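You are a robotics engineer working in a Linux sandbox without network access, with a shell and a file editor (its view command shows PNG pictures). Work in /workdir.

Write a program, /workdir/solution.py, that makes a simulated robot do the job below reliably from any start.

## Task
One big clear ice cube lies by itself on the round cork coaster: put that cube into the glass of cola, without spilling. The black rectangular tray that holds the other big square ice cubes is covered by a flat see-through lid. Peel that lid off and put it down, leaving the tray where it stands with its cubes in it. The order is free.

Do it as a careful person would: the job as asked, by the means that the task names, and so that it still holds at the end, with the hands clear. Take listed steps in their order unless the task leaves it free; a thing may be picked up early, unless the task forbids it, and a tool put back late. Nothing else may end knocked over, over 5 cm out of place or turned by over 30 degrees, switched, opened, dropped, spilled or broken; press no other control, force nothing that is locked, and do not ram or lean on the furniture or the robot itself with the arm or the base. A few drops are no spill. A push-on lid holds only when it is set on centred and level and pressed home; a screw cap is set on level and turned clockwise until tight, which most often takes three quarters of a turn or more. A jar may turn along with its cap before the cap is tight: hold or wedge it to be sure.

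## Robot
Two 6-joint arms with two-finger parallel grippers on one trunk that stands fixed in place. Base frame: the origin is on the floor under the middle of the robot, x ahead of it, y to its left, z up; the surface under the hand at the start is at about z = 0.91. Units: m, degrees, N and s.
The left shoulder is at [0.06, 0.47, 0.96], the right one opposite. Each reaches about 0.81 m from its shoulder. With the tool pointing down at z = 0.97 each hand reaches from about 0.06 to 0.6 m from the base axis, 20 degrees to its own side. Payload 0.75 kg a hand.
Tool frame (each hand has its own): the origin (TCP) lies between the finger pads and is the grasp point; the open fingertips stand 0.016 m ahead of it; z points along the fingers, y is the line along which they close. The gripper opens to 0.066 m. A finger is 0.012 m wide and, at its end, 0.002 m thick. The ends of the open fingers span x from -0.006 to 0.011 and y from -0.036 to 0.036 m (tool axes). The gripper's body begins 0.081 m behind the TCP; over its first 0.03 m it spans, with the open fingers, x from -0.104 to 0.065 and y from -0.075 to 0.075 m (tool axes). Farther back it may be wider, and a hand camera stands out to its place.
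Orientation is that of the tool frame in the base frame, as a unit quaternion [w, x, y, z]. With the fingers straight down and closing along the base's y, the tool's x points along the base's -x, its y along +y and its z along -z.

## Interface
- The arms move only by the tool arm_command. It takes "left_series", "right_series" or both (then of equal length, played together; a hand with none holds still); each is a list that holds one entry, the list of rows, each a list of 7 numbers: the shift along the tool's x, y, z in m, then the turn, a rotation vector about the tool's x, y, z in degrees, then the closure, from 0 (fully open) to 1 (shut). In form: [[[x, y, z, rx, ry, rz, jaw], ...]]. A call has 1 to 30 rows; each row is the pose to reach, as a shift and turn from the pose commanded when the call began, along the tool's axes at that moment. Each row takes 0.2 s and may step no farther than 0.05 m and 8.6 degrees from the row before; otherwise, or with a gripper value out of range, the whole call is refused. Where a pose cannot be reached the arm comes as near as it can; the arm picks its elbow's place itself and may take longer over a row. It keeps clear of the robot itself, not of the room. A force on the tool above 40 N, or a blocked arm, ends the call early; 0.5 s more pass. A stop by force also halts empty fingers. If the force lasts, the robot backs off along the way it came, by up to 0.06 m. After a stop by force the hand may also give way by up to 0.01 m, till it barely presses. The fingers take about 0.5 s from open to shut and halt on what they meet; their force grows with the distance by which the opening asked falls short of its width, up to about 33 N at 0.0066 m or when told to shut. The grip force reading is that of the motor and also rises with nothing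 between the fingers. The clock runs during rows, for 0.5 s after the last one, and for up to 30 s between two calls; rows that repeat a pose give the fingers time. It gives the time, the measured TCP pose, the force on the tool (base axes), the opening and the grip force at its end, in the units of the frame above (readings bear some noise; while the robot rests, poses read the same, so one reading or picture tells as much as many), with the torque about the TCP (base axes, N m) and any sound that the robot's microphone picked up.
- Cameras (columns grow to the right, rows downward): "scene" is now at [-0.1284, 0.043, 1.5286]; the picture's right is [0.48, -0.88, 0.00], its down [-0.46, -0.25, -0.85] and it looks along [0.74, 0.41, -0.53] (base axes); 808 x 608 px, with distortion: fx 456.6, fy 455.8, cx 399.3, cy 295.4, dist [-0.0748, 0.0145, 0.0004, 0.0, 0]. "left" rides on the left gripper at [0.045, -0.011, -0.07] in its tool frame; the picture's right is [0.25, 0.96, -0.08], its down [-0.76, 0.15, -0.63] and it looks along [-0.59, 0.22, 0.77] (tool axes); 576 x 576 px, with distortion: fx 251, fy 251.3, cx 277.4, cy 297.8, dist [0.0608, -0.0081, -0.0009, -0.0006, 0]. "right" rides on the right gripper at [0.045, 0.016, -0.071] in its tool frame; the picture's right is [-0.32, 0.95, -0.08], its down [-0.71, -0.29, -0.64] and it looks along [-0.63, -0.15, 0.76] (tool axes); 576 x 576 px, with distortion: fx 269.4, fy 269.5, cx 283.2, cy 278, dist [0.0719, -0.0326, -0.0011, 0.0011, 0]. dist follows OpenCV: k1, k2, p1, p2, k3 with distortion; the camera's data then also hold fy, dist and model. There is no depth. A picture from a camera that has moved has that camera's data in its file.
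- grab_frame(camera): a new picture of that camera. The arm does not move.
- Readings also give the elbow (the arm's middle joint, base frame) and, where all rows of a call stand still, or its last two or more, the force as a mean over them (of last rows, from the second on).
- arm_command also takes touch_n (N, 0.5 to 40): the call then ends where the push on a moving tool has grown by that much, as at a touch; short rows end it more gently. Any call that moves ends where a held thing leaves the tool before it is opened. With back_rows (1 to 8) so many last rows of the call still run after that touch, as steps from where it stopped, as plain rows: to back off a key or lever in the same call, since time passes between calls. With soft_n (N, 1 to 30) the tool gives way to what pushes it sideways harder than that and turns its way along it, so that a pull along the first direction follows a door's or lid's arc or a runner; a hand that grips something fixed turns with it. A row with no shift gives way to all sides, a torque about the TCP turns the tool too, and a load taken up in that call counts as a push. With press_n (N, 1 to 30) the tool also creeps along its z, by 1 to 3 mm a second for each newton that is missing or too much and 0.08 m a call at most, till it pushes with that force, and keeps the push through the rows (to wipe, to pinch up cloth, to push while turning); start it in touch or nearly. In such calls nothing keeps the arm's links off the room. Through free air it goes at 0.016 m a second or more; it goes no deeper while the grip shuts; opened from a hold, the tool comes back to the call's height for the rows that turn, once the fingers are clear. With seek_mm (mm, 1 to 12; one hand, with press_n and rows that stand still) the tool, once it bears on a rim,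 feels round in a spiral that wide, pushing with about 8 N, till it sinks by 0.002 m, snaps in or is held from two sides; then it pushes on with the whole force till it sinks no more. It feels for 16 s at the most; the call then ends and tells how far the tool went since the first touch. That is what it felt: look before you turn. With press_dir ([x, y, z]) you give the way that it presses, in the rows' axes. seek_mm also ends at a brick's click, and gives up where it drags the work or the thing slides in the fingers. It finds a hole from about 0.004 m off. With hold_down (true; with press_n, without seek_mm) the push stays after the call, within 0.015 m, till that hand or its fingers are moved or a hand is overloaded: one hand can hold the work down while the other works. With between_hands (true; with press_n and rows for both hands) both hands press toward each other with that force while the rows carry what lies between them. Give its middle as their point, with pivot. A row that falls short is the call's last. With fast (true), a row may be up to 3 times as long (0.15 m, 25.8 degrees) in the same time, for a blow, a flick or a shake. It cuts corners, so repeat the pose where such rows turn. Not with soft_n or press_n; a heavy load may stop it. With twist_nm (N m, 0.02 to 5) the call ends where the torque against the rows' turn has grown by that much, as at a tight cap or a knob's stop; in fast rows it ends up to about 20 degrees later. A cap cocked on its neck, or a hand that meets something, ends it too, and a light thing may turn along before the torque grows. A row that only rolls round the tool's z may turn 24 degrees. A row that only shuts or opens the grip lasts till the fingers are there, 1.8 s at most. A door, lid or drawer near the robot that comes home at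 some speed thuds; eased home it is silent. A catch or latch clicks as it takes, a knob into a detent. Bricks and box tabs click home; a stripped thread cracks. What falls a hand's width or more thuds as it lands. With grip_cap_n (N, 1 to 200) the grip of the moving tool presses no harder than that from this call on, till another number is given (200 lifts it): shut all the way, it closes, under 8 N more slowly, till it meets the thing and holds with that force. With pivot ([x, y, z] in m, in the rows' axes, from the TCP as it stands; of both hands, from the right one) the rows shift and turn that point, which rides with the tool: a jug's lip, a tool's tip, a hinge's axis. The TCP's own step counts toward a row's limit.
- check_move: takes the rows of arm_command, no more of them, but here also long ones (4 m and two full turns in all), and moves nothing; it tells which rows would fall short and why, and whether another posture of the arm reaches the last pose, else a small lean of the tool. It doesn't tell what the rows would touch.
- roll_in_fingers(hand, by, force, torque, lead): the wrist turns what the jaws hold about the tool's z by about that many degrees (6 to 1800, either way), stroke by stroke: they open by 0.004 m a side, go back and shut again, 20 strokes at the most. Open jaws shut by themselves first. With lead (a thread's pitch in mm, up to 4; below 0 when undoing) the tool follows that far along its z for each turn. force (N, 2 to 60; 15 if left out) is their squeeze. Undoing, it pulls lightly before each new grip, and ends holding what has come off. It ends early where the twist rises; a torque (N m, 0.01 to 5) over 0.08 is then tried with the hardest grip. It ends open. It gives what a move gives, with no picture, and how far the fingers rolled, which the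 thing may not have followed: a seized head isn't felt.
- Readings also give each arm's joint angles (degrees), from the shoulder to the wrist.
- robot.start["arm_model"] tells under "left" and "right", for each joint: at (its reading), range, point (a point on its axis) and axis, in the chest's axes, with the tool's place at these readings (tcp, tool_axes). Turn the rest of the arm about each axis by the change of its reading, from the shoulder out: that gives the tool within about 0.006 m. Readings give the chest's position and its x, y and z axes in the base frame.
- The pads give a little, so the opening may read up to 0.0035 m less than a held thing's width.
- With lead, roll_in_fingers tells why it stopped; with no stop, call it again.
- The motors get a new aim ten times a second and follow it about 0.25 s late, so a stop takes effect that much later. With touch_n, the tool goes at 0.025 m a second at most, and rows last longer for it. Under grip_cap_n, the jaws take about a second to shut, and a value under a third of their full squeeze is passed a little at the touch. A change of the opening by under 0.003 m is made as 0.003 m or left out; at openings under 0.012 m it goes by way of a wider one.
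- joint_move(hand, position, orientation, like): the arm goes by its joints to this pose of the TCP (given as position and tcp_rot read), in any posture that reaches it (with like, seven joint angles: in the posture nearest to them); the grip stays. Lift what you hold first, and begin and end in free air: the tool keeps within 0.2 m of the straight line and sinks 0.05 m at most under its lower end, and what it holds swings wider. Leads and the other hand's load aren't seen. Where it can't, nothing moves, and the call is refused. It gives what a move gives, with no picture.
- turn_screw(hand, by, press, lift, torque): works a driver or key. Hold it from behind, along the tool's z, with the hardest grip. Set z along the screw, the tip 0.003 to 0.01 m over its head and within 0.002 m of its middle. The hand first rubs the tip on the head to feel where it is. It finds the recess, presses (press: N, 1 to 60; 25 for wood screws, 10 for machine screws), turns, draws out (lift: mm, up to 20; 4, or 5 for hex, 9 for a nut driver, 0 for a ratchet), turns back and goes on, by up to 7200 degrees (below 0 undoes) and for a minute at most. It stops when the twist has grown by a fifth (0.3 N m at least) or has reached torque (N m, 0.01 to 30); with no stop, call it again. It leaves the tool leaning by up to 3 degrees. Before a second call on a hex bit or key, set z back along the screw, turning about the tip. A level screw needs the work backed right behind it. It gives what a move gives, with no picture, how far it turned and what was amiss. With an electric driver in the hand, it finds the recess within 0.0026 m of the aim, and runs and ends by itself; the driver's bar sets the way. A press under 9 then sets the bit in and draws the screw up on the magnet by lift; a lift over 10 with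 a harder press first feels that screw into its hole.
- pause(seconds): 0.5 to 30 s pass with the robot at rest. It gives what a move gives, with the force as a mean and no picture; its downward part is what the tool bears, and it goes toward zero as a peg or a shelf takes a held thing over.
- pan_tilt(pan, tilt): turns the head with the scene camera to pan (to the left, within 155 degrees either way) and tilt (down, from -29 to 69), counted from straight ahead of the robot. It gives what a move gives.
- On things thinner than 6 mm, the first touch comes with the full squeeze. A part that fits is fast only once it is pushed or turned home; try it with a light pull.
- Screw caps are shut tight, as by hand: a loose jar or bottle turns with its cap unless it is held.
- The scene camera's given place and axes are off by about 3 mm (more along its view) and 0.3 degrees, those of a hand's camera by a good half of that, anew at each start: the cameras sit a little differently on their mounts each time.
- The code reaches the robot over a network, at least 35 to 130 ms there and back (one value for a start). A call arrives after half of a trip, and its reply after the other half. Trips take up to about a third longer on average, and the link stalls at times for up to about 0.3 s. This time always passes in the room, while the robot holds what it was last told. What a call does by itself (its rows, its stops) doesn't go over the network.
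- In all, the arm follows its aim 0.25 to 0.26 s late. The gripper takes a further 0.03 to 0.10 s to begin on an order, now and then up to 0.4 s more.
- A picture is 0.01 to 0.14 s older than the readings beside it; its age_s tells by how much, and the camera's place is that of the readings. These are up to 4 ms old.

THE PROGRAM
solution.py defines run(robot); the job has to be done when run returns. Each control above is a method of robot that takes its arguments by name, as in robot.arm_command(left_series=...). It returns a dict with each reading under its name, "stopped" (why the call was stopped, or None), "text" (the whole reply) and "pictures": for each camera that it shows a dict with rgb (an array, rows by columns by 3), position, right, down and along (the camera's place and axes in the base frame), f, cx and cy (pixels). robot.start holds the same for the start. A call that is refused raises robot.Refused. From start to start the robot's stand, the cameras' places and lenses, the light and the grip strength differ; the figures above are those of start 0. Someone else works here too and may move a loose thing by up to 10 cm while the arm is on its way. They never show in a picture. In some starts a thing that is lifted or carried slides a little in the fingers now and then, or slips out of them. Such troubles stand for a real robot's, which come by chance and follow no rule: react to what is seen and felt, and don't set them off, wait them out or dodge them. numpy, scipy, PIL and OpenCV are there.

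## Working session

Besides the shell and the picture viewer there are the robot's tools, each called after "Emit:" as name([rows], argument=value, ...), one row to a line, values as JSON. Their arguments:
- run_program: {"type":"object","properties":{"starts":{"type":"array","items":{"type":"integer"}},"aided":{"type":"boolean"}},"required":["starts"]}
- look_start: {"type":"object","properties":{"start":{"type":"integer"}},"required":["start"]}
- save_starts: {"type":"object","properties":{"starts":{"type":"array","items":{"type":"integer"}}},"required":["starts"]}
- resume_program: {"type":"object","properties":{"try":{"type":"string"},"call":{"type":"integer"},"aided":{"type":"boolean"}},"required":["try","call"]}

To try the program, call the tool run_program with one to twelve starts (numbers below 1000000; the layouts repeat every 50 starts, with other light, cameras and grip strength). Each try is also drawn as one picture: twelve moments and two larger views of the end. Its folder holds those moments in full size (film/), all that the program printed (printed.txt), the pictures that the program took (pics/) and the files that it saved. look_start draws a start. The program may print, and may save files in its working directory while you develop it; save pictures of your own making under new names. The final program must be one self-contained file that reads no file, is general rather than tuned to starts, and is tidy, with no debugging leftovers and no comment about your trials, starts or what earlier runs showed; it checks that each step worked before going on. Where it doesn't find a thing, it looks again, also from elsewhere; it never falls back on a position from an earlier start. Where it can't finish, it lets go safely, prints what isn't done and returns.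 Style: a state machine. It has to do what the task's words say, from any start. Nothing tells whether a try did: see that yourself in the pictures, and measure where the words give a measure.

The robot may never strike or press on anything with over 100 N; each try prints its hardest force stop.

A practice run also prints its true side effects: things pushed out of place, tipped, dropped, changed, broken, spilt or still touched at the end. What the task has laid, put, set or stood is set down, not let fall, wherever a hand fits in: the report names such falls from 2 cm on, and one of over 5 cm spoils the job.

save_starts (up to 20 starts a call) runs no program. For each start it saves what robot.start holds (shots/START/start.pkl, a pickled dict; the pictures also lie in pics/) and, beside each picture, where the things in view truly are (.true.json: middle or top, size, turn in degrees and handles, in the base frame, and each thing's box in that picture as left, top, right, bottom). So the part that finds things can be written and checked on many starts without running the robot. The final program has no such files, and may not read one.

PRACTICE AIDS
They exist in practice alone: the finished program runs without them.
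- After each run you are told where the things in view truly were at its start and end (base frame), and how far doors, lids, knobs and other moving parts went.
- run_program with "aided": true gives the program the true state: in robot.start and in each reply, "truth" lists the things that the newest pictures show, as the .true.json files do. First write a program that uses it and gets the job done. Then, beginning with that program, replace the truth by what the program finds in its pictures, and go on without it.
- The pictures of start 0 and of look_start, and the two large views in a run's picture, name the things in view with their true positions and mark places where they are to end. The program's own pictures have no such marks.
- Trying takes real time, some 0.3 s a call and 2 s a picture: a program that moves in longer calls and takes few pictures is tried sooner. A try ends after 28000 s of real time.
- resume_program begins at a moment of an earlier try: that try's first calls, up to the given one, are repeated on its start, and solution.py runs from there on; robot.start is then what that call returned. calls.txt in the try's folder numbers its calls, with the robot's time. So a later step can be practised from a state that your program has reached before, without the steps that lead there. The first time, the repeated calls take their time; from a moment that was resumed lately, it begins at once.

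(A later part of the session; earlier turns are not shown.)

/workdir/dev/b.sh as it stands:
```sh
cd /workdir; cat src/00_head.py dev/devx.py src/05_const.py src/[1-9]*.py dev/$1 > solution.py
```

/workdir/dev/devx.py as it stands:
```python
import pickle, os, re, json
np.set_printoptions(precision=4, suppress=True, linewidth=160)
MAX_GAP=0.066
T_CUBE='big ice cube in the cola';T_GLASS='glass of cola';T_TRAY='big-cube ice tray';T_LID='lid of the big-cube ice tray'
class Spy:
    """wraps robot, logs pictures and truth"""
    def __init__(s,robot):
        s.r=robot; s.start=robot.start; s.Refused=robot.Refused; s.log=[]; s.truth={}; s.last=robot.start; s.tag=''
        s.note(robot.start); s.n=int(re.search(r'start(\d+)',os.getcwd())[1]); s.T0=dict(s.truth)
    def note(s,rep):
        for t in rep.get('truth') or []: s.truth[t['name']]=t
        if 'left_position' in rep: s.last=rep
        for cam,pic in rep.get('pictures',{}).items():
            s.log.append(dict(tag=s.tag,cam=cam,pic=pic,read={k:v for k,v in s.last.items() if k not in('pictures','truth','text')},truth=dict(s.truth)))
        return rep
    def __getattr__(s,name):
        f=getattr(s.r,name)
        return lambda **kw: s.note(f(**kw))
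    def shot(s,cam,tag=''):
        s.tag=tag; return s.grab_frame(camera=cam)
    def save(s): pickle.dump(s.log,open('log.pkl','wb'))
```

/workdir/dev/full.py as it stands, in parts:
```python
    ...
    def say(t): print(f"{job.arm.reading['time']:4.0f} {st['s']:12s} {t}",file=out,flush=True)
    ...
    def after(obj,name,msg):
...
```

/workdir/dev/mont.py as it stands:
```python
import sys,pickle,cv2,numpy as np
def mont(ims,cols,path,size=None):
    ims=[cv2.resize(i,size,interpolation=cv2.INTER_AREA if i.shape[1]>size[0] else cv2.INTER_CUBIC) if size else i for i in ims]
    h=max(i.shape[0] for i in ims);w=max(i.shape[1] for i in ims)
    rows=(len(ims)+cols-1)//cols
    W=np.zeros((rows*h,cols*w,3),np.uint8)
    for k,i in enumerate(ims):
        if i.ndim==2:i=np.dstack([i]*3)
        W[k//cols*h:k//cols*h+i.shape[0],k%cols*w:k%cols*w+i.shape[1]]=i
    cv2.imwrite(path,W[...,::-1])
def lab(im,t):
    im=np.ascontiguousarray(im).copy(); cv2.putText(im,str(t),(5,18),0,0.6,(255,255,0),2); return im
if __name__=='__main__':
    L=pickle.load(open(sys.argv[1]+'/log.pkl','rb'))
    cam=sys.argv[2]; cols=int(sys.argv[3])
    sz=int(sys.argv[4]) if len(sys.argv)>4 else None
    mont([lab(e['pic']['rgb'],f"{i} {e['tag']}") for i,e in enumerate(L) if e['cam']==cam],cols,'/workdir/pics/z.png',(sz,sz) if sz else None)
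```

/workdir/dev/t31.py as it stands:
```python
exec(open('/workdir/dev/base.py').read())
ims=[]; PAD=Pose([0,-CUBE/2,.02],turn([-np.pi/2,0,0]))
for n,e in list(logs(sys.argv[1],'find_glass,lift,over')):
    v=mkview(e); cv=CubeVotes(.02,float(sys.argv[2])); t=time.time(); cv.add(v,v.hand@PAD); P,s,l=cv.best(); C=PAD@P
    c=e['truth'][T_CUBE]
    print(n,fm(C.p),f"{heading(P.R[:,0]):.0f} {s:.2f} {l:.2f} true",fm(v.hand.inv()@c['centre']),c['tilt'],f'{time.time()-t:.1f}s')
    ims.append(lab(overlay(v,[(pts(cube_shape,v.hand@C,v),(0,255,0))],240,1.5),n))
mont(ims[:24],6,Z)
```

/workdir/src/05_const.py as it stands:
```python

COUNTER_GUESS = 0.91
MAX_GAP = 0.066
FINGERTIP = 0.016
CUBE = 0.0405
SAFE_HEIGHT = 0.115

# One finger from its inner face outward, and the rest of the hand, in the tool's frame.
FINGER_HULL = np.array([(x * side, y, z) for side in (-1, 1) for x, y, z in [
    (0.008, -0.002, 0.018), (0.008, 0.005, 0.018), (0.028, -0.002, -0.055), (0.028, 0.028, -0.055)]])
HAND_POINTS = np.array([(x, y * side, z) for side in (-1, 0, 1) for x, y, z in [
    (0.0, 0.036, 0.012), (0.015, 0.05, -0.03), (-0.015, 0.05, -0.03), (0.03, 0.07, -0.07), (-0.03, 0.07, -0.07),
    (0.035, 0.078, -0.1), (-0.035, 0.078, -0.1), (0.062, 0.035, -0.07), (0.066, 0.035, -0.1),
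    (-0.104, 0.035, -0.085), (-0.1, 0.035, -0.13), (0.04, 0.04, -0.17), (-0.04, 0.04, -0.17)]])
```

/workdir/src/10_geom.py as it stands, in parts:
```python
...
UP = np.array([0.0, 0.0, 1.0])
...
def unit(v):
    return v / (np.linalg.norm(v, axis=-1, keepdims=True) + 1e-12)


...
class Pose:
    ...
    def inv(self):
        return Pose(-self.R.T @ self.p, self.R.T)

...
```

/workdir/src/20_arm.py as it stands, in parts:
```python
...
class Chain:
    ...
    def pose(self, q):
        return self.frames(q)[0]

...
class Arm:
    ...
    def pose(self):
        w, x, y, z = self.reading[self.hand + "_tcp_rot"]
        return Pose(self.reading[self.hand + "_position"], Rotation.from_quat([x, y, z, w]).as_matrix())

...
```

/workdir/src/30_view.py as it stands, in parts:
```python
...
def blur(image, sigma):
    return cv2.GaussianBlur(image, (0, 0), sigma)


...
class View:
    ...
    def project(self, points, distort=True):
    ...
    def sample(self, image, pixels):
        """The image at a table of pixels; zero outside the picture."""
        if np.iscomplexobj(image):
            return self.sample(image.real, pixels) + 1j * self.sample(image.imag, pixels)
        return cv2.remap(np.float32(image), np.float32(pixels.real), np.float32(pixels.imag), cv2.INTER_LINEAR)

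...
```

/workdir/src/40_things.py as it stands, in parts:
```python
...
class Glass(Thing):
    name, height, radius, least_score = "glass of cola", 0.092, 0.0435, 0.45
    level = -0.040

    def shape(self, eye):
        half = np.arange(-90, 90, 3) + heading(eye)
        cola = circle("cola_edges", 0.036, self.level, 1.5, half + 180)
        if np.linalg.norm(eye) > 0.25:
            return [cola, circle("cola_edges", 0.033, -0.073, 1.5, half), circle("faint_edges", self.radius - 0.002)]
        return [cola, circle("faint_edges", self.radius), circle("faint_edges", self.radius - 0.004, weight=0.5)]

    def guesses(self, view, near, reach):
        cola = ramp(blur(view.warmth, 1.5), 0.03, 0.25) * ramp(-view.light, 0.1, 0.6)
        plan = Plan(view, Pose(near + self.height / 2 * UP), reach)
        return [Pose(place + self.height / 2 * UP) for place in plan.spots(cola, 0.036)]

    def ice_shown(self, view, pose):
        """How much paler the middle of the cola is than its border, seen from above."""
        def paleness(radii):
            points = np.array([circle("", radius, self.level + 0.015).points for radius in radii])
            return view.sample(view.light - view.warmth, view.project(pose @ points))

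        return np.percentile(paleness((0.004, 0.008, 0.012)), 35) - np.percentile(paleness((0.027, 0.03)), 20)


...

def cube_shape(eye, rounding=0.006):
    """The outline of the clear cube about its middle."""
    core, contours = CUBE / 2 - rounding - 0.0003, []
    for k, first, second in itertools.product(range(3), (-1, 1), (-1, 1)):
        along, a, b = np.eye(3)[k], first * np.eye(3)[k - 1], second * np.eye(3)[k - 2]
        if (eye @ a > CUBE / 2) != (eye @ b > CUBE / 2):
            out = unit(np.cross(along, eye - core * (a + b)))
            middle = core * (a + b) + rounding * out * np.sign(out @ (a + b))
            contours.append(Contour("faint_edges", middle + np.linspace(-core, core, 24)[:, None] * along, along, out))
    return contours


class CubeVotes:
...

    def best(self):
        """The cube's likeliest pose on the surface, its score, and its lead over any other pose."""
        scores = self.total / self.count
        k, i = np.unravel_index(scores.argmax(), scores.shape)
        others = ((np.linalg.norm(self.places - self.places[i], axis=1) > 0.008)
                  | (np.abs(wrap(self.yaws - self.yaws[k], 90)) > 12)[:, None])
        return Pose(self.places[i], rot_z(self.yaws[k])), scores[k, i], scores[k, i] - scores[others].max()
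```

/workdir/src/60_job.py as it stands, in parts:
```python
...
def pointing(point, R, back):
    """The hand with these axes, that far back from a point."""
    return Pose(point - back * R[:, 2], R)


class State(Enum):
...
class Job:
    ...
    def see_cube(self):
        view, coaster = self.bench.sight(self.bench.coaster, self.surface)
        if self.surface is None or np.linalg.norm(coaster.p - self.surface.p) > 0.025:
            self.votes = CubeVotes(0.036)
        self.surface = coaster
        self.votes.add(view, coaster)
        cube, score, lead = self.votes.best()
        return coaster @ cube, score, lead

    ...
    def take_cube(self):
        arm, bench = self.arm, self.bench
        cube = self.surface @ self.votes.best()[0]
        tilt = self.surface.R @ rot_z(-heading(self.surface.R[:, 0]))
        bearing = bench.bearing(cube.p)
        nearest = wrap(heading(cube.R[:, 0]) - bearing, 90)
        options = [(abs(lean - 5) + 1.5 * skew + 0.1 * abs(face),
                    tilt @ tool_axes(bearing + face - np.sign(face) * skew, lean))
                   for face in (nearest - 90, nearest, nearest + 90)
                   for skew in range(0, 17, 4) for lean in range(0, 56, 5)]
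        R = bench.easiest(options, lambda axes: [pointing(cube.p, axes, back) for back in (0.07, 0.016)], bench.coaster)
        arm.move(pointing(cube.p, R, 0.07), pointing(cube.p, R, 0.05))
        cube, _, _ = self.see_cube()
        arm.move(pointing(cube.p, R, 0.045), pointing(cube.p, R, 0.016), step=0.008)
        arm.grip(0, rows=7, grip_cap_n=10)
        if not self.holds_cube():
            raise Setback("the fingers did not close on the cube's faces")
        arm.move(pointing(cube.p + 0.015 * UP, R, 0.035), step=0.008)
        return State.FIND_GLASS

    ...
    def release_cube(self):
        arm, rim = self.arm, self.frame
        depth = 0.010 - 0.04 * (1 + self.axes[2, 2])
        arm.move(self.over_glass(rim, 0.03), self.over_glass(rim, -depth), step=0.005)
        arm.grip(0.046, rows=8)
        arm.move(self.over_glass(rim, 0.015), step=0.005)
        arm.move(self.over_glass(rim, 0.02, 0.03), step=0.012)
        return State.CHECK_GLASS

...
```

View /workdir/pics/z.png

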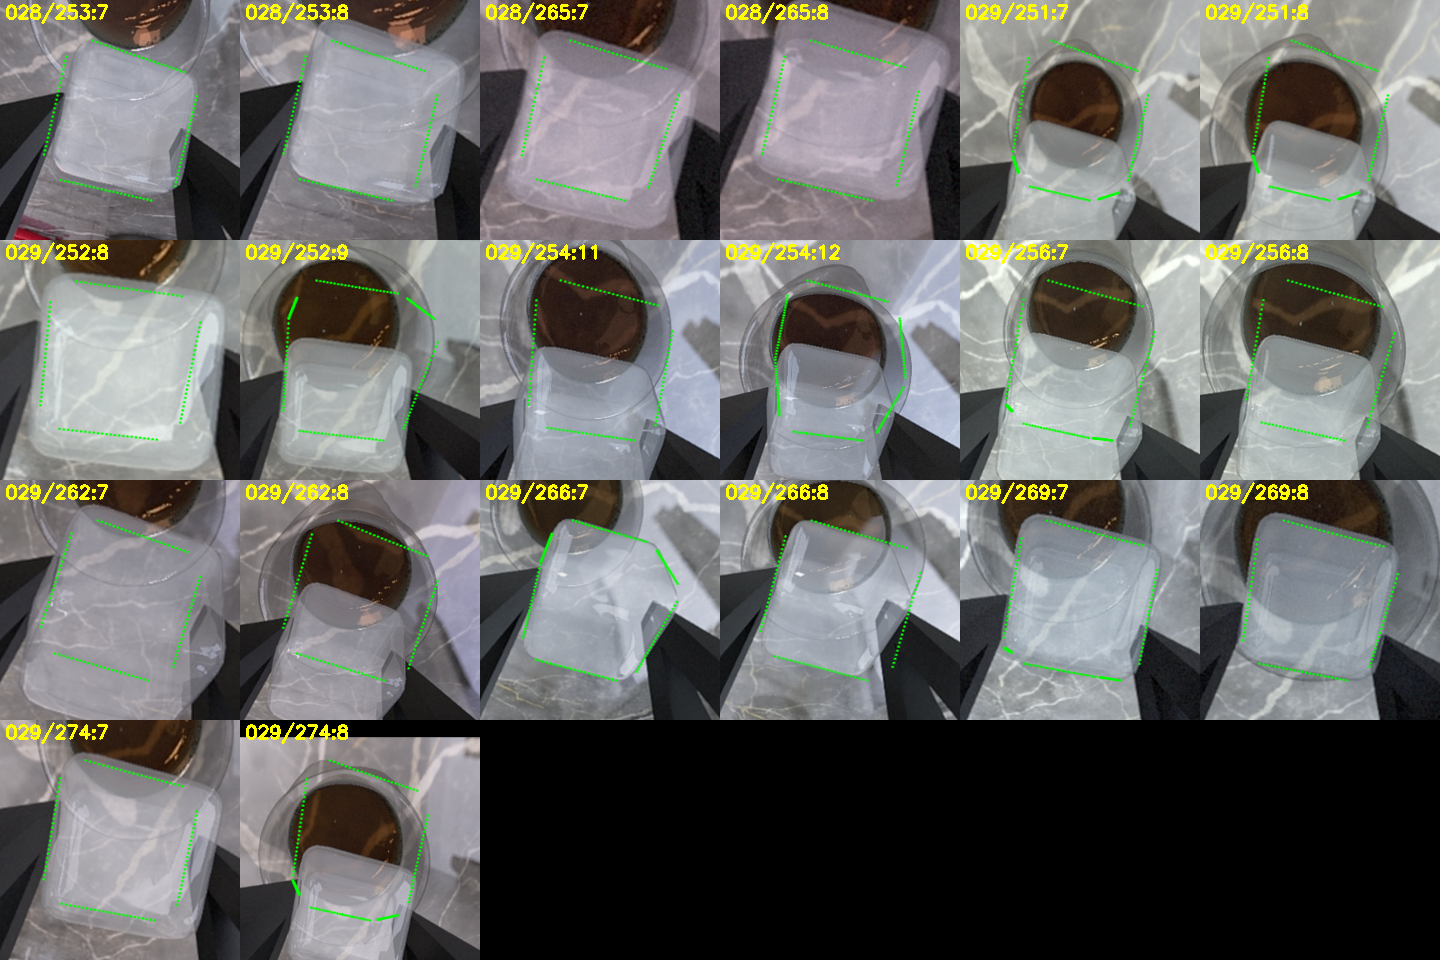

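```bash
cd /workdir && python3 - <<'E'
p='src/40_things.py'; s=open(p).read()
a=s.index("def cube_shape(")
s=s[:a]+'''def cube_outline(eye, rounding=0.006):
    """The straight pieces of the cube's outline about its middle, as pairs of points."""
    core, pieces = CUBE / 2 - rounding - 0.0003, []
    for k, first, second in itertools.product(range(3), (-1, 1), (-1, 1)):
        along, a, b = np.eye(3)[k], first * np.eye(3)[k - 1], second * np.eye(3)[k - 2]
        if (eye @ a > CUBE / 2) != (eye @ b > CUBE / 2):
            out = unit(np.cross(along, eye - core * (a + b)))
            middle = core * (a + b) + rounding * out * np.sign(out @ (a + b))
            pieces.append((middle - core * along, middle + core * along))
    return pieces


class CubeVotes:
    """Adds up, over several pictures, how well the cube's outline shows at each place and turn on a surface.

    On cork the outline is only a faint line; before anything dark the cube is the lighter.
    """
    yaws = np.arange(0, 90, 5)

    def __init__(self, reach, on_cork, step=0.0015):
        ticks = np.arange(-reach, reach + 1e-6, step)
        places = np.stack(np.meshgrid(ticks, ticks, [CUBE / 2]), axis=-1).reshape(-1, 3)
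        self.places, self.step = places[np.hypot(places[:, 0], places[:, 1]) <= reach], step
        self.total, self.count, self.on_cork = np.zeros((len(self.yaws), len(self.places))), 0, on_cork

    def add(self, view, surface):
        pixels = 0.25 * self.step * view.focal[0] / np.linalg.norm(surface.p - view.pose.p)
        edges, order = (view.faint_edges * view.free, 2) if self.on_cork else (view.light_edges * view.free, 1)
        edges = blur(edges.real, pixels) + 1j * blur(edges.imag, pixels)
        eye, middles = surface.inv() @ view.pose.p - CUBE / 2 * UP, view.project(surface @ self.places)
        for row, R in zip(self.total, map(rot_z, self.yaws)):
            doubts, weights = [], []
            for piece in cube_outline(eye @ R):
                start, end = (view.project(surface @ (self.places + R @ point)) for point in piece)
                inward = 1j * (end - start) * np.sign(((middles - start) * (end - start).conj()).imag)
                line = view.sample(edges, np.linspace(start, end, 20, axis=1)).mean(axis=1)
                doubts.append(np.exp(-4 * (line * np.exp(-1j * order * np.angle(inward))).real))
                weights.append(np.sqrt(np.abs(end - start)) + 1e-6)
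            row -= np.log(np.average(doubts, axis=0, weights=weights)) / 4
        self.count += 1

'''+s[s.index("    def best(self):"):]
open(p,'w').write(s)
E
cat >> dev/base.py <<'E'
def cubepts(P,v): return np.concatenate([P@np.linspace(a,b,16) for a,b in cube_outline(P.inv()@v.pose.p)])
E
sed -i 's/CubeVotes(.02,float/CubeVotes(.02,False,float/; s/pts(cube_shape,v.hand@C,v)/cubepts(v.hand@C,v)/' dev/t31.py; python3 dev/t31.py "028*,029*" .001
```

```text
028/253:7   3.0   0.0  20.0 70 0.17 0.00 true  -0.0   1.5  18.7 25 0.1s
028/253:8   4.0   0.0  20.0 75 0.22 0.01 true  -0.1   1.9  18.2 25 0.1s
028/265:7  -5.0   0.0  37.0 80 0.20 0.02 true  -5.1   0.5  17.1 50 0.1s
028/265:8  -2.0   0.0  26.0 70 0.22 0.01 true  -4.7   0.8  17.6 50 0.1s
029/251:7   0.0   0.0  13.0 5 0.17 0.00 true  -0.8  -0.8  13.5 5 0.1s
029/251:8  -5.0   0.0  35.0 60 0.22 0.00 true  -1.0  -0.8  14.5 5 0.1s
029/252:8  -6.0   0.0  11.0 45 0.19 0.00 true  -5.1  -0.5  14.7 48 0.1s
029/252:9   0.0   0.0  12.0 75 0.21 0.01 true  -5.0  -0.3  15.0 53 0.1s
029/254:11 -13.0   0.0  25.0 70 0.18 0.01 true   1.2   1.1  10.1 4 0.1s
029/254:12 -15.0   0.0  26.0 65 0.18 0.01 true   1.1   0.4  10.5 4 0.1s
029/256:7   1.0   0.0  16.0 15 0.18 0.01 true   0.1   0.7  14.7 6 0.1s
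029/256:8   1.0   0.0  15.0 20 0.21 0.03 true  -0.4  -0.1  15.2 6 0.1s
029/262:7  -3.0   0.0  31.0 70 0.24 0.03 true   0.5  -0.2   5.7 10 0.1s
029/262:8  -4.0   0.0  24.0 55 0.21 0.00 true   1.1  -0.3   5.9 10 0.1s
029/266:7   1.0   0.0  16.0 5 0.19 0.01 true  -0.7  10.0  13.5 4 0.1s
029/266:8   4.0   0.0  10.0 65 0.22 0.01 true  -0.4   9.5  13.4 3 0.1s
029/269:7   4.0   0.0  26.0 55 0.32 0.02 true   6.3   2.2  25.8 54 0.1s
029/269:8   5.0   0.0  31.0 60 0.32 0.02 true   6.1   2.4  30.3 57 0.1s
029/274:7   3.0   0.0  11.0 75 0.22 0.00 true  -2.1  -1.2  10.6 53 0.1s
029/274:8   4.0   0.0  10.0 75 0.18 0.01 true  -1.7  -0.4  10.4 53 0.1s
```

View /workdir/pics/z.png

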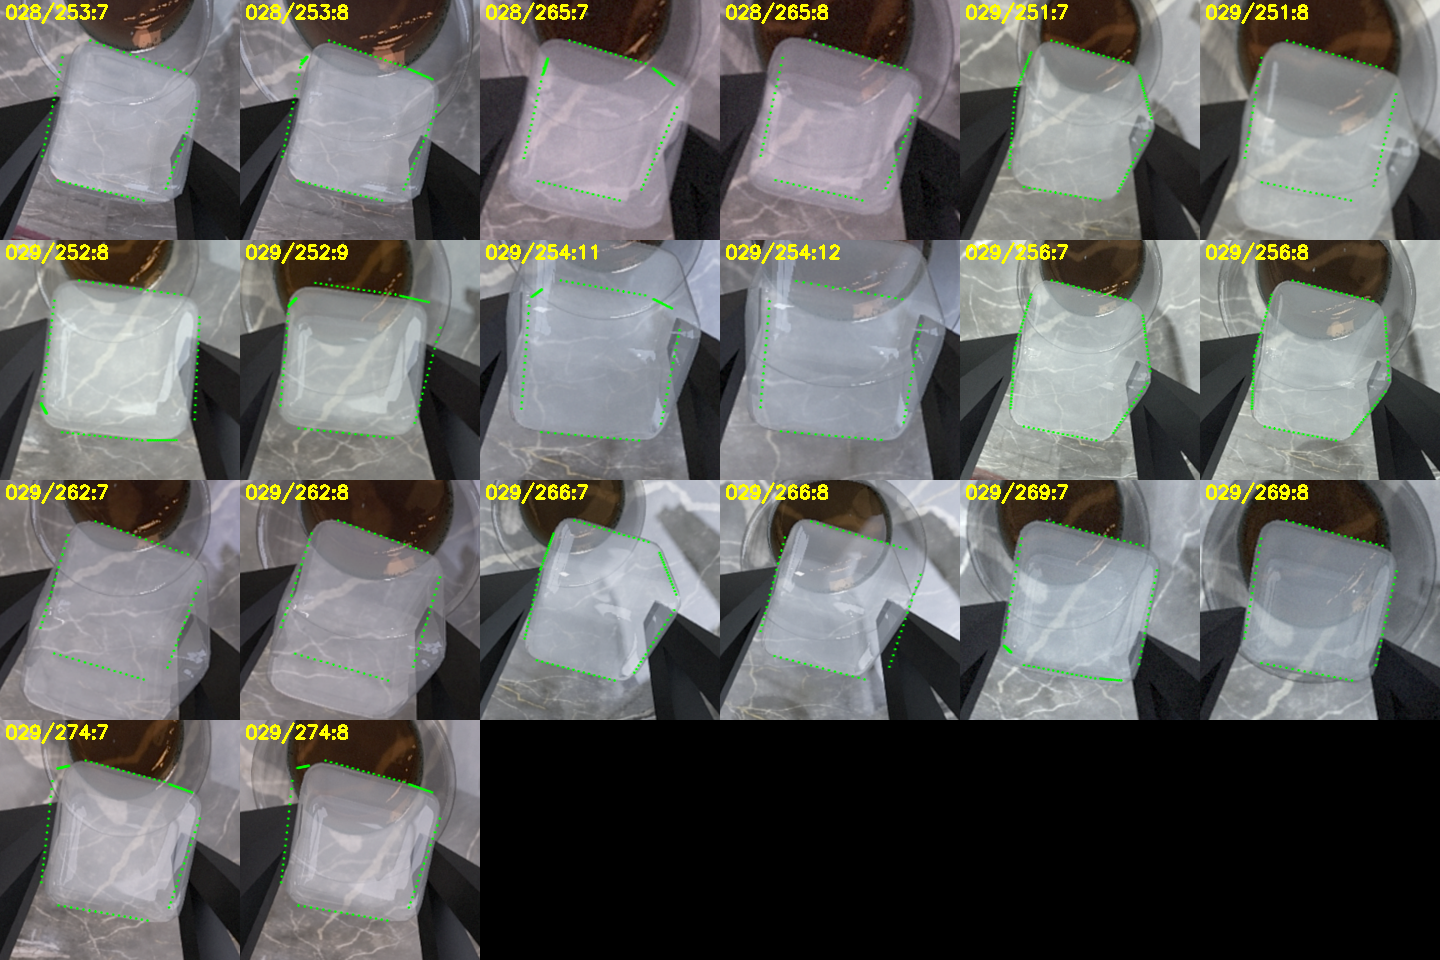

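```bash
cd /workdir && python3 - <<'E'
p='src/60_job.py'; s=open(p).read()
s=s.replace("CubeVotes(0.036)","CubeVotes(0.036, True)")
s=s.replace("abs(lean - 5) + 1.5 * skew","abs(lean - PICK_LEAN) + 1.5 * skew").replace("for back in (0.07, 0.016)]","for back in (0.07, CUBE_AHEAD)]").replace("pointing(cube.p, R, 0.016), step","pointing(cube.p, R, CUBE_AHEAD), step")
s=s.replace("pointing(cube.p, R, 0.07), pointing(cube.p, R, 0.05))","pointing(cube.p, R, 0.07), pointing(cube.p, R, 0.06))")
s=s.replace("depth = 0.010 - 0.04","depth = DIP - 0.04")
open(p,'w').write(s)
p='src/40_things.py'; s=open(p).read(); s=s.replace("0.092, 0.0435, 0.45","0.092, 0.043, 0.45"); open(p,'w').write(s)
p='src/05_const.py'; s=open(p).read(); s=s.replace("SAFE_HEIGHT = 0.115","SAFE_HEIGHT = 0.115\nCUBE_AHEAD = 0.024\nDIP = 0.016\nPICK_LEAN = 5"); open(p,'w').write(s)
E
cat dev/full.py > dev/x2.py; cat >> dev/x2.py <<'E'
def tweak(r,job,say,after):
    global PICK_LEAN
    PICK_LEAN=[5,25,45][r.n//50%3]; job.lid_done=True
    def watch(v,g,**k):
        if not .04<g<.05: return
        o=[];t0=None
        for i in range(8):
            Z=[]
            for j in range(4):
                r.check_move(left_series=[[[0,0,0,0,0,0,.3]]]); Z.append(r.truth[T_CUBE]['tilt'])
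            o.append(f'{min(Z)}-{max(Z)}'); r.pause(seconds=.5)
        return 'ROCK '+' '.join(o)
    g=job.arm.grip; job.arm.grip=lambda x,rows=4,**k: g(x,1 if .04<x<.05 else rows,**k)
    after(job.arm,'grip',watch)
    job.retire=lambda: State.END
E
sh dev/b.sh x2.py
cat > dev/s2.sh <<'E'
for d in /workdir/runs/$1*; do echo -n "${d##*start} "; grep -h "sight glass" $d/say.txt | tail -1 | sed -E 's/.*cola (.*) #.*/\1 |/' | tr '\n' ' '; grep -E "release" $d/say.txt | head -3 | sed -E 's/.*release_cube //; s/ el[0-9]+ cube in tool//; s/cube-rim//' | sed -E '2s/ .*//' | tr '\n' ' '; grep -h '!!!' $d/say.txt | tr '\n' ' '; echo; done
E
```

```text
(no output)
```

Emit:
run_program(starts=[300,301,312,325,329,334,350,351,362,400,401,412], aided=true)

```text
start 300: the program ran to its end; ended at 54 s after 63 calls; force stops 0; side effects: none; picture: runs/036_start300/film.png
truly, at the start (base frame, m): big ice cube in the cola middle [0.426, 0.105, 0.937], turned -68.0 degrees; glass of cola middle [0.463, 0.526, 0.956], turned -66.0 degrees; big-cube ice tray middle [0.514, 0.311, 0.936], turned 7.0 degrees; lid of the big-cube ice tray middle [0.514, 0.311, 0.961], turned 7.0 degrees; kitchen scale tare button middle [0.66, -0.563, 0.929], slid to -0.0 (shut 0.0, open 0.002); coaster middle [0.426, 0.105, 0.913], turned -68.0 degrees
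truly, at the end (base frame, m): glass of cola middle [0.463, 0.528, 0.956], turned -66.0 degrees; big-cube ice tray middle [0.514, 0.311, 0.936], turned 7.0 degrees; lid of the big-cube ice tray middle [0.514, 0.311, 0.961], turned 7.0 degrees; left unit drawer middle [0.445, 0.627, 0.78], slid to 0.0 (shut 0.0, open 0.475); kitchen scale tare button middle [0.66, -0.563, 0.929], slid to -0.0 (shut 0.0, open 0.002)
truly, parts that move: kitchen scale tare button slides from 0 (shut) to 2 (open) mm: -0 at the start, -0 to -0 on the way, -0 at the end; left unit drawer slides from 0 (shut) to 475 (open) mm: 0 at the start, 0 to 0 on the way, 0 at the end; top drawer unit drawer slides from 0 (shut) to 475 (open) mm: 0 at the start, 0 to 0 on the way, 0 at the end; second drawer unit drawer slides from 0 (shut) to 475 (open) mm: 0 at the start, 0 to 0 on the way, 0 at the end

start 301: the program ran to its end; ended at 56 s after 64 calls; force stops 0; side effects: none; picture: runs/036_start301/film.png
truly, at the start (base frame, m): big ice cube in the cola middle [0.433, 0.095, 0.931], turned -89.0 degrees; glass of cola middle [0.446, 0.54, 0.951], turned -75.0 degrees; big-cube ice tray middle [0.53, 0.319, 0.931], turned 6.0 degrees; lid of the big-cube ice tray middle [0.53, 0.319, 0.955], turned 6.0 degrees; coaster middle [0.433, 0.095, 0.908], turned -89.0 degrees; kitchen scale tare button middle [0.66, -0.557, 0.924], slid to -0.0 (shut 0.0, open 0.002)
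truly, at the end (base frame, m): glass of cola middle [0.445, 0.541, 0.951], turned -74.0 degrees; big-cube ice tray middle [0.53, 0.319, 0.931], turned 6.0 degrees; lid of the big-cube ice tray middle [0.53, 0.319, 0.955], turned 6.0 degrees; left unit drawer middle [0.465, 0.637, 0.775], slid to 0.0 (shut 0.0, open 0.475); kitchen scale tare button middle [0.66, -0.557, 0.924], slid to -0.0 (shut 0.0, open 0.002)
truly, parts that move: kitchen scale tare button slides from 0 (shut) to 2 (open) mm: -0 at the start, -0 to -0 on the way, -0 at the end; top drawer unit drawer slides from 0 (shut) to 475 (open) mm: 0 at the start, 0 to 0 on the way, 0 at the end; second drawer unit drawer slides from 0 (shut) to 475 (open) mm: 0 at the start, 0 to 0 on the way, 0 at the end; left unit drawer slides from 0 (shut) to 475 (open) mm: 0 at the start, 0 to 0 on the way, 0 at the end

start 312: the program ran to its end; ended at 55 s after 63 calls; force stops 0; side effects: none; picture: runs/036_start312/film.png
truly, at the start (base frame, m): big ice cube in the cola middle [0.495, 0.106, 0.942], turned -69.0 degrees; glass of cola middle [0.541, 0.52, 0.961], turned -71.0 degrees; big-cube ice tray middle [0.592, 0.327, 0.941], turned 5.0 degrees; lid of the big-cube ice tray middle [0.592, 0.327, 0.965], turned 5.0 degrees; coaster middle [0.495, 0.106, 0.918], turned -69.0 degrees
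truly, at the end (base frame, m): big ice cube in the cola middle [0.548, 0.523, 0.965], turned 6.0 degrees; glass of cola middle [0.54, 0.522, 0.961], turned -70.0 degrees; big-cube ice tray middle [0.592, 0.327, 0.941], turned 5.0 degrees; lid of the big-cube ice tray middle [0.592, 0.327, 0.965], turned 5.0 degrees; left unit drawer middle [0.529, 0.645, 0.785], slid to 0.0 (shut 0.0, open 0.475); coaster middle [0.495, 0.106, 0.918], turned -69.0 degrees
truly, parts that move: top drawer unit drawer slides from 0 (shut) to 475 (open) mm: 0 at the start, 0 to 0 on the way, 0 at the end; second drawer unit drawer slides from 0 (shut) to 475 (open) mm: 0 at the start, 0 to 0 on the way, 0 at the end; left unit drawer slides from 0 (shut) to 475 (open) mm: 0 at the start, 0 to 0 on the way, 0 at the end

start 325: the program ran to its end; ended at 53 s after 63 calls; force stops 0; side effects: none; picture: runs/036_start325/film.png
truly, at the start (base frame, m): big ice cube in the cola middle [0.381, 0.125, 0.933], turned -76.0 degrees; glass of cola middle [0.419, 0.517, 0.953], turned -105.0 degrees; big-cube ice tray middle [0.489, 0.319, 0.932], turned 2.0 degrees; lid of the big-cube ice tray middle [0.489, 0.319, 0.957], turned 2.0 degrees; kitchen scale tare button middle [0.568, -0.564, 0.926], slid to -0.0 (shut 0.0, open 0.002); coaster middle [0.381, 0.125, 0.91], turned -76.0 degrees; kitchen scale middle [0.652, -0.506, 0.916], turned -88.0 degrees; right unit drawer middle [0.486, -0.424, 0.776], slid to 0.0 (shut 0.0, open 0.475)
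truly, at the end (base frame, m): glass of cola middle [0.419, 0.517, 0.953], turned -104.0 degrees; big-cube ice tray middle [0.489, 0.319, 0.932], turned 2.0 degrees; lid of the big-cube ice tray middle [0.489, 0.319, 0.957], turned 2.0 degrees; left unit drawer middle [0.443, 0.639, 0.776], slid to 0.0 (shut 0.0, open 0.475); kitchen scale tare button middle [0.568, -0.564, 0.926], slid to -0.0 (shut 0.0, open 0.002); coaster middle [0.381, 0.125, 0.91], turned -76.0 degrees; kitchen scale middle [0.652, -0.506, 0.916], turned -88.0 degrees; right unit drawer middle [0.486, -0.424, 0.776], slid to 0.0 (shut 0.0, open 0.475)
truly, parts that move: kitchen scale tare button slides from 0 (shut) to 2 (open) mm: -0 at the start, -0 to -0 on the way, -0 at the end; right unit drawer slides from 0 (shut) to 475 (open) mm: 0 at the start, 0 to 0 on the way, 0 at the end; top drawer unit drawer slides from 0 (shut) to 475 (open) mm: 0 at the start, 0 to 0 on the way, 0 at the end; second drawer unit drawer slides from 0 (shut) to 475 (open) mm: 0 at the start, 0 to 0 on the way, 0 at the end; left unit drawer slides from 0 (shut) to 475 (open) mm: 0 at the start, 0 to 0 on the way, 0 at the end

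start 329: the program ran to its end; ended at 54 s after 63 calls; force stops 0; side effects: none; picture: runs/036_start329/film.png
truly, at the start (base frame, m): big ice cube in the cola middle [0.406, 0.118, 0.946], turned -112.0 degrees; glass of cola middle [0.482, 0.551, 0.966], turned -80.0 degrees; big-cube ice tray middle [0.531, 0.318, 0.945], turned -2.0 degrees; kitchen scale tare button middle [0.542, -0.568, 0.939], slid to -0.0 (shut 0.0, open 0.002); lid of the big-cube ice tray middle [0.531, 0.318, 0.97], turned -2.0 degrees; kitchen scale middle [0.63, -0.516, 0.929], turned -92.0 degrees; right unit drawer middle [0.471, -0.422, 0.789], slid to 0.0 (shut 0.0, open 0.475); lid of the spare ice tray middle [0.602, -0.205, 0.97], turned -88.0 degrees
truly, at the end (base frame, m): big ice cube in the cola middle [0.48, 0.547, 0.97], turned -83.0 degrees; glass of cola middle [0.482, 0.551, 0.966], turned -80.0 degrees; big-cube ice tray middle [0.531, 0.318, 0.945], turned -2.0 degrees; lid of the big-cube ice tray middle [0.531, 0.318, 0.97], turned -2.0 degrees; left unit drawer middle [0.511, 0.641, 0.789], slid to 0.0 (shut 0.0, open 0.475); kitchen scale tare button middle [0.542, -0.568, 0.939], slid to -0.0 (shut 0.0, open 0.002); kitchen scale middle [0.63, -0.516, 0.929], turned -92.0 degrees; right unit drawer middle [0.471, -0.422, 0.789], slid to 0.0 (shut 0.0, open 0.475); lid of the spare ice tray middle [0.602, -0.205, 0.97], turned -88.0 degrees
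truly, parts that move: kitchen scale tare button slides from 0 (shut) to 2 (open) mm: -0 at the start, -0 to -0 on the way, -0 at the end; right unit drawer slides from 0 (shut) to 475 (open) mm: 0 at the start, 0 to 0 on the way, 0 at the end; top drawer unit drawer slides from 0 (shut) to 475 (open) mm: 0 at the start, 0 to 0 on the way, 0 at the end; second drawer unit drawer slides from 0 (shut) to 475 (open) mm: 0 at the start, 0 to 0 on the way, 0 at the end; left unit drawer slides from 0 (shut) to 475 (open) mm: 0 at the start, 0 to 0 on the way, 0 at the end

start 334: the program ran to its end; ended at 51 s after 63 calls; force stops 0; side effects: spilled 23 ml or g; something was spilt; picture: runs/036_start334/film.png
truly, at the start (base frame, m): big ice cube in the cola middle [0.452, 0.14, 0.93], turned -97.0 degrees; glass of cola middle [0.479, 0.56, 0.95], turned -65.0 degrees; big-cube ice tray middle [0.556, 0.339, 0.929], turned 5.0 degrees; lid of the big-cube ice tray middle [0.556, 0.339, 0.954], turned 5.0 degrees; coaster middle [0.452, 0.14, 0.907], turned -97.0 degrees
truly, at the end (base frame, m): big ice cube in the cola middle [0.484, 0.553, 0.946], turned 136.0 degrees; glass of cola middle [0.482, 0.558, 0.95], turned -66.0 degrees; big-cube ice tray middle [0.556, 0.339, 0.929], turned 5.0 degrees; lid of the big-cube ice tray middle [0.556, 0.339, 0.954], turned 5.0 degrees; left unit drawer middle [0.495, 0.656, 0.774], slid to 0.0 (shut 0.0, open 0.475); coaster middle [0.452, 0.14, 0.907], turned -97.0 degrees
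truly, parts that move: kitchen scale tare button slides from 0 (shut) to 2 (open) mm: -0 at the start, -0 to -0 on the way, -0 at the end; top drawer unit drawer slides from 0 (shut) to 475 (open) mm: 0 at the start, 0 to 0 on the way, 0 at the end; second drawer unit drawer slides from 0 (shut) to 475 (open) mm: 0 at the start, 0 to 0 on the way, 0 at the end; left unit drawer slides from 0 (shut) to 475 (open) mm: 0 at the start, 0 to 0 on the way, 0 at the end

start 350: the program ran to its end; ended at 53 s after 64 calls; force stops 0; side effects: none; picture: runs/036_start350/film.png
truly, at the start (base frame, m): big ice cube in the cola middle [0.426, 0.105, 0.937], turned -68.0 degrees; glass of cola middle [0.463, 0.526, 0.956], turned -66.0 degrees; big-cube ice tray middle [0.514, 0.311, 0.936], turned 7.0 degrees; lid of the big-cube ice tray middle [0.514, 0.311, 0.961], turned 7.0 degrees; coaster middle [0.426, 0.105, 0.913], turned -68.0 degrees; kitchen scale tare button middle [0.66, -0.563, 0.929], slid to -0.0 (shut 0.0, open 0.002)
truly, at the end (base frame, m): glass of cola middle [0.464, 0.529, 0.956], turned -65.0 degrees; big-cube ice tray middle [0.514, 0.311, 0.936], turned 7.0 degrees; lid of the big-cube ice tray middle [0.514, 0.311, 0.961], turned 7.0 degrees; left unit drawer middle [0.445, 0.627, 0.78], slid to 0.0 (shut 0.0, open 0.475); kitchen scale tare button middle [0.66, -0.563, 0.929], slid to -0.0 (shut 0.0, open 0.002)
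truly, parts that move: kitchen scale tare button slides from 0 (shut) to 2 (open) mm: -0 at the start, -0 to -0 on the way, -0 at the end; left unit drawer slides from 0 (shut) to 475 (open) mm: 0 at the start, 0 to 0 on the way, 0 at the end; top drawer unit drawer slides from 0 (shut) to 475 (open) mm: 0 at the start, 0 to 0 on the way, 0 at the end; second drawer unit drawer slides from 0 (shut) to 475 (open) mm: 0 at the start, 0 to 0 on the way, 0 at the end

start 351: the program ran to its end; ended at 51 s after 63 calls; force stops 0; side effects: spilled 31 ml or g; something was spilt; picture: runs/036_start351/film.png
truly, at the start (base frame, m): big ice cube in the cola middle [0.433, 0.095, 0.931], turned -89.0 degrees; glass of cola middle [0.446, 0.54, 0.951], turned -75.0 degrees; big-cube ice tray middle [0.53, 0.319, 0.931], turned 6.0 degrees; lid of the big-cube ice tray middle [0.53, 0.319, 0.955], turned 6.0 degrees; coaster middle [0.433, 0.095, 0.908], turned -89.0 degrees; kitchen scale tare button middle [0.66, -0.557, 0.924], slid to -0.0 (shut 0.0, open 0.002)
truly, at the end (base frame, m): big ice cube in the cola middle [0.44, 0.54, 0.951], turned -9.0 degrees; glass of cola middle [0.446, 0.54, 0.951], turned -75.0 degrees; big-cube ice tray middle [0.53, 0.319, 0.931], turned 6.0 degrees; lid of the big-cube ice tray middle [0.53, 0.319, 0.955], turned 6.0 degrees; left unit drawer middle [0.465, 0.637, 0.775], slid to 0.0 (shut 0.0, open 0.475); kitchen scale tare button middle [0.66, -0.557, 0.924], slid to -0.0 (shut 0.0, open 0.002)
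truly, parts that move: kitchen scale tare button slides from 0 (shut) to 2 (open) mm: -0 at the start, -0 to -0 on the way, -0 at the end; top drawer unit drawer slides from 0 (shut) to 475 (open) mm: 0 at the start, 0 to 0 on the way, 0 at the end; second drawer unit drawer slides from 0 (shut) to 475 (open) mm: 0 at the start, 0 to 0 on the way, 0 at the end; left unit drawer slides from 0 (shut) to 475 (open) mm: 0 at the start, 0 to 0 on the way, 0 at the end

start 362: the program ran to its end; ended at 49 s after 63 calls; force stops 0; side effects: none; picture: runs/036_start362/film.png
truly, at the start (base frame, m): big ice cube in the cola middle [0.495, 0.106, 0.942], turned -69.0 degrees; glass of cola middle [0.541, 0.52, 0.961], turned -71.0 degrees; big-cube ice tray middle [0.592, 0.327, 0.941], turned 5.0 degrees; lid of the big-cube ice tray middle [0.592, 0.327, 0.965], turned 5.0 degrees
truly, at the end (base frame, m): big ice cube in the cola middle [0.544, 0.52, 0.966], turned 4.0 degrees; glass of cola middle [0.541, 0.52, 0.961], turned -71.0 degrees; big-cube ice tray middle [0.592, 0.327, 0.941], turned 5.0 degrees; lid of the big-cube ice tray middle [0.592, 0.327, 0.965], turned 5.0 degrees; left unit drawer middle [0.529, 0.645, 0.785], slid to 0.0 (shut 0.0, open 0.475); coaster middle [0.495, 0.106, 0.918], turned -69.0 degrees
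truly, parts that move: top drawer unit drawer slides from 0 (shut) to 475 (open) mm: 0 at the start, 0 to 0 on the way, 0 at the end; second drawer unit drawer slides from 0 (shut) to 475 (open) mm: 0 at the start, 0 to 0 on the way, 0 at the end; left unit drawer slides from 0 (shut) to 475 (open) mm: 0 at the start, 0 to 0 on the way, 0 at the end

start 400: the program ran to its end; ended at 59 s after 64 calls; force stops 0; side effects: none; picture: runs/036_start400/film.png
truly, at the start (base frame, m): big ice cube in the cola middle [0.426, 0.105, 0.937], turned -68.0 degrees; glass of cola middle [0.463, 0.526, 0.956], turned -66.0 degrees; big-cube ice tray middle [0.514, 0.311, 0.936], turned 7.0 degrees; lid of the big-cube ice tray middle [0.514, 0.311, 0.961], turned 7.0 degrees; coaster middle [0.426, 0.105, 0.913], turned -68.0 degrees; kitchen scale tare button middle [0.66, -0.563, 0.929], slid to -0.0 (shut 0.0, open 0.002)
truly, at the end (base frame, m): glass of cola middle [0.462, 0.527, 0.956], turned -65.0 degrees; big-cube ice tray middle [0.514, 0.311, 0.936], turned 7.0 degrees; lid of the big-cube ice tray middle [0.514, 0.311, 0.961], turned 7.0 degrees; left unit drawer middle [0.445, 0.627, 0.78], slid to 0.0 (shut 0.0, open 0.475); kitchen scale tare button middle [0.66, -0.563, 0.929], slid to -0.0 (shut 0.0, open 0.002)
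truly, parts that move: kitchen scale tare button slides from 0 (shut) to 2 (open) mm: -0 at the start, -0 to -0 on the way, -0 at the end; left unit drawer slides from 0 (shut) to 475 (open) mm: 0 at the start, 0 to 0 on the way, 0 at the end; top drawer unit drawer slides from 0 (shut) to 475 (open) mm: 0 at the start, 0 to 0 on the way, 0 at the end; second drawer unit drawer slides from 0 (shut) to 475 (open) mm: 0 at the start, 0 to 0 on the way, 0 at the end

start 401: the program ran to its end; ended at 56 s after 63 calls; force stops 0; side effects: none; picture: runs/036_start401/film.png
truly, at the start (base frame, m): big ice cube in the cola middle [0.433, 0.095, 0.931], turned -89.0 degrees; glass of cola middle [0.446, 0.54, 0.951], turned -75.0 degrees; big-cube ice tray middle [0.53, 0.319, 0.931], turned 6.0 degrees; lid of the big-cube ice tray middle [0.53, 0.319, 0.955], turned 6.0 degrees; coaster middle [0.433, 0.095, 0.908], turned -89.0 degrees; kitchen scale tare button middle [0.66, -0.557, 0.924], slid to -0.0 (shut 0.0, open 0.002)
truly, at the end (base frame, m): big ice cube in the cola middle [0.443, 0.538, 0.955], turned -89.0 degrees; glass of cola middle [0.445, 0.54, 0.951], turned -75.0 degrees; big-cube ice tray middle [0.53, 0.319, 0.931], turned 6.0 degrees; lid of the big-cube ice tray middle [0.53, 0.319, 0.955], turned 6.0 degrees; left unit drawer middle [0.465, 0.637, 0.775], slid to 0.0 (shut 0.0, open 0.475); kitchen scale tare button middle [0.66, -0.557, 0.924], slid to -0.0 (shut 0.0, open 0.002)
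truly, parts that move: kitchen scale tare button slides from 0 (shut) to 2 (open) mm: -0 at the start, -0 to -0 on the way, -0 at the end; top drawer unit drawer slides from 0 (shut) to 475 (open) mm: 0 at the start, 0 to 0 on the way, 0 at the end; second drawer unit drawer slides from 0 (shut) to 475 (open) mm: 0 at the start, 0 to 0 on the way, 0 at the end; left unit drawer slides from 0 (shut) to 475 (open) mm: 0 at the start, 0 to 0 on the way, 0 at the end

start 412: the program ran to its end; ended at 55 s after 64 calls; force stops 0; side effects: none; picture: runs/036_start412/film.png
truly, at the start (base frame, m): big ice cube in the cola middle [0.495, 0.106, 0.942], turned -69.0 degrees; glass of cola middle [0.541, 0.52, 0.961], turned -71.0 degrees; big-cube ice tray middle [0.592, 0.327, 0.941], turned 5.0 degrees; lid of the big-cube ice tray middle [0.592, 0.327, 0.965], turned 5.0 degrees; coaster middle [0.495, 0.106, 0.918], turned -69.0 degrees
truly, at the end (base frame, m): big ice cube in the cola middle [0.54, 0.516, 0.965], turned -48.0 degrees; glass of cola middle [0.541, 0.52, 0.961], turned -71.0 degrees; big-cube ice tray middle [0.592, 0.327, 0.941], turned 5.0 degrees; lid of the big-cube ice tray middle [0.592, 0.327, 0.965], turned 5.0 degrees; left unit drawer middle [0.529, 0.645, 0.785], slid to 0.0 (shut 0.0, open 0.475); coaster middle [0.495, 0.106, 0.918], turned -69.0 degrees
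truly, parts that move: top drawer unit drawer slides from 0 (shut) to 475 (open) mm: 0 at the start, 0 to 0 on the way, 0 at the end; second drawer unit drawer slides from 0 (shut) to 475 (open) mm: 0 at the start, 0 to 0 on the way, 0 at the end; left unit drawer slides from 0 (shut) to 475 (open) mm: 0 at the start, 0 to 0 on the way, 0 at the end
```

```bash
cd /workdir; bash dev/s2.sh 036
```

```text
300 0.65 err 2 4 -7 | g40.7 0 -1 19 y2 t4 lean 0 |  1 3 -25 g45.4 ROCK 1-9 7-9 7-7 7-7 7-7 7-7 7-7 7-7 
301 0.68 err 1 2 -6 | g40.5 -2 -1 22 y-5 t4 lean 0 |  3 2 -27 g44.9 ROCK 2-22 6-7 7-7 7-7 7-7 7-7 7-7 7-7 
312 0.59 err 4 4 -10 | g40.5 1 -0 19 y-0 t14 lean 5 |  3 2 -29 g41.4 ROCK 7-7 7-7 7-7 7-7 7-7 7-7 7-7 7-7 
325 0.65 err 4 0 -7 | g40.8 4 -1 29 y-5 t10 lean 0 |  1 0 -34 g44.8 ROCK 1-3 7-8 7-7 7-7 7-7 7-7 7-7 7-7 
329 0.62 err -1 1 -4 | g40.6 -2 -1 23 y2 t4 lean 0 |  2 0 -26 g45.6 ROCK 21-32 7-8 7-7 7-7 7-7 7-7 7-7 7-7 
334 0.65 err 6 -3 -8 | g40.5 1 3 21 y-1 t7 lean 1 |  4 4 -28 g43.1 ROCK 3-7 8-10 3-10 25-34 21-23 15-24 4-9 7-10 
350 0.62 err 2 4 -10 | g40.5 -1 -1 18 y2 t25 lean 0 |  3 1 -28 g43.0 ROCK 3-9 7-9 7-7 7-7 7-7 7-7 7-7 7-7 
351 0.64 err 2 2 -6 | g40.7 0 -1 27 y-5 t26 lean 0 |  2 1 -34 g44.8 ROCK 11-19 3-6 0-4 1-2 21-27 12-13 14-18 9-20 
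362 0.63 err 3 0 -6 | g40.6 6 1 29 y1 t33 lean 5 |  -2 1 -35 g45.5 ROCK 8-13 8-8 8-8 8-8 8-8 8-8 8-8 8-8 
400 0.60 err 0 3 -8 | g40.7 0 -1 26 y1 t48 lean 0 |  0 2 -33 g45.2 ROCK 49-77 93-94 94-94 94-94 94-94 94-94 94-94 94-94 
401 0.62 err -2 2 -1 | g40.7 -2 -1 26 y-5 t42 lean 0 |  0 2 -27 g45.4 ROCK 83-102 93-93 93-93 93-93 93-93 93-93 93-93 93-93 
412 0.60 err 3 0 -4 | g40.6 1 0 21 y1 t40 lean 5 |  2 0 -22 g45.6 ROCK 56-61 96-97 94-94 94-94 94-94 94-94 94-94 94-94 
```

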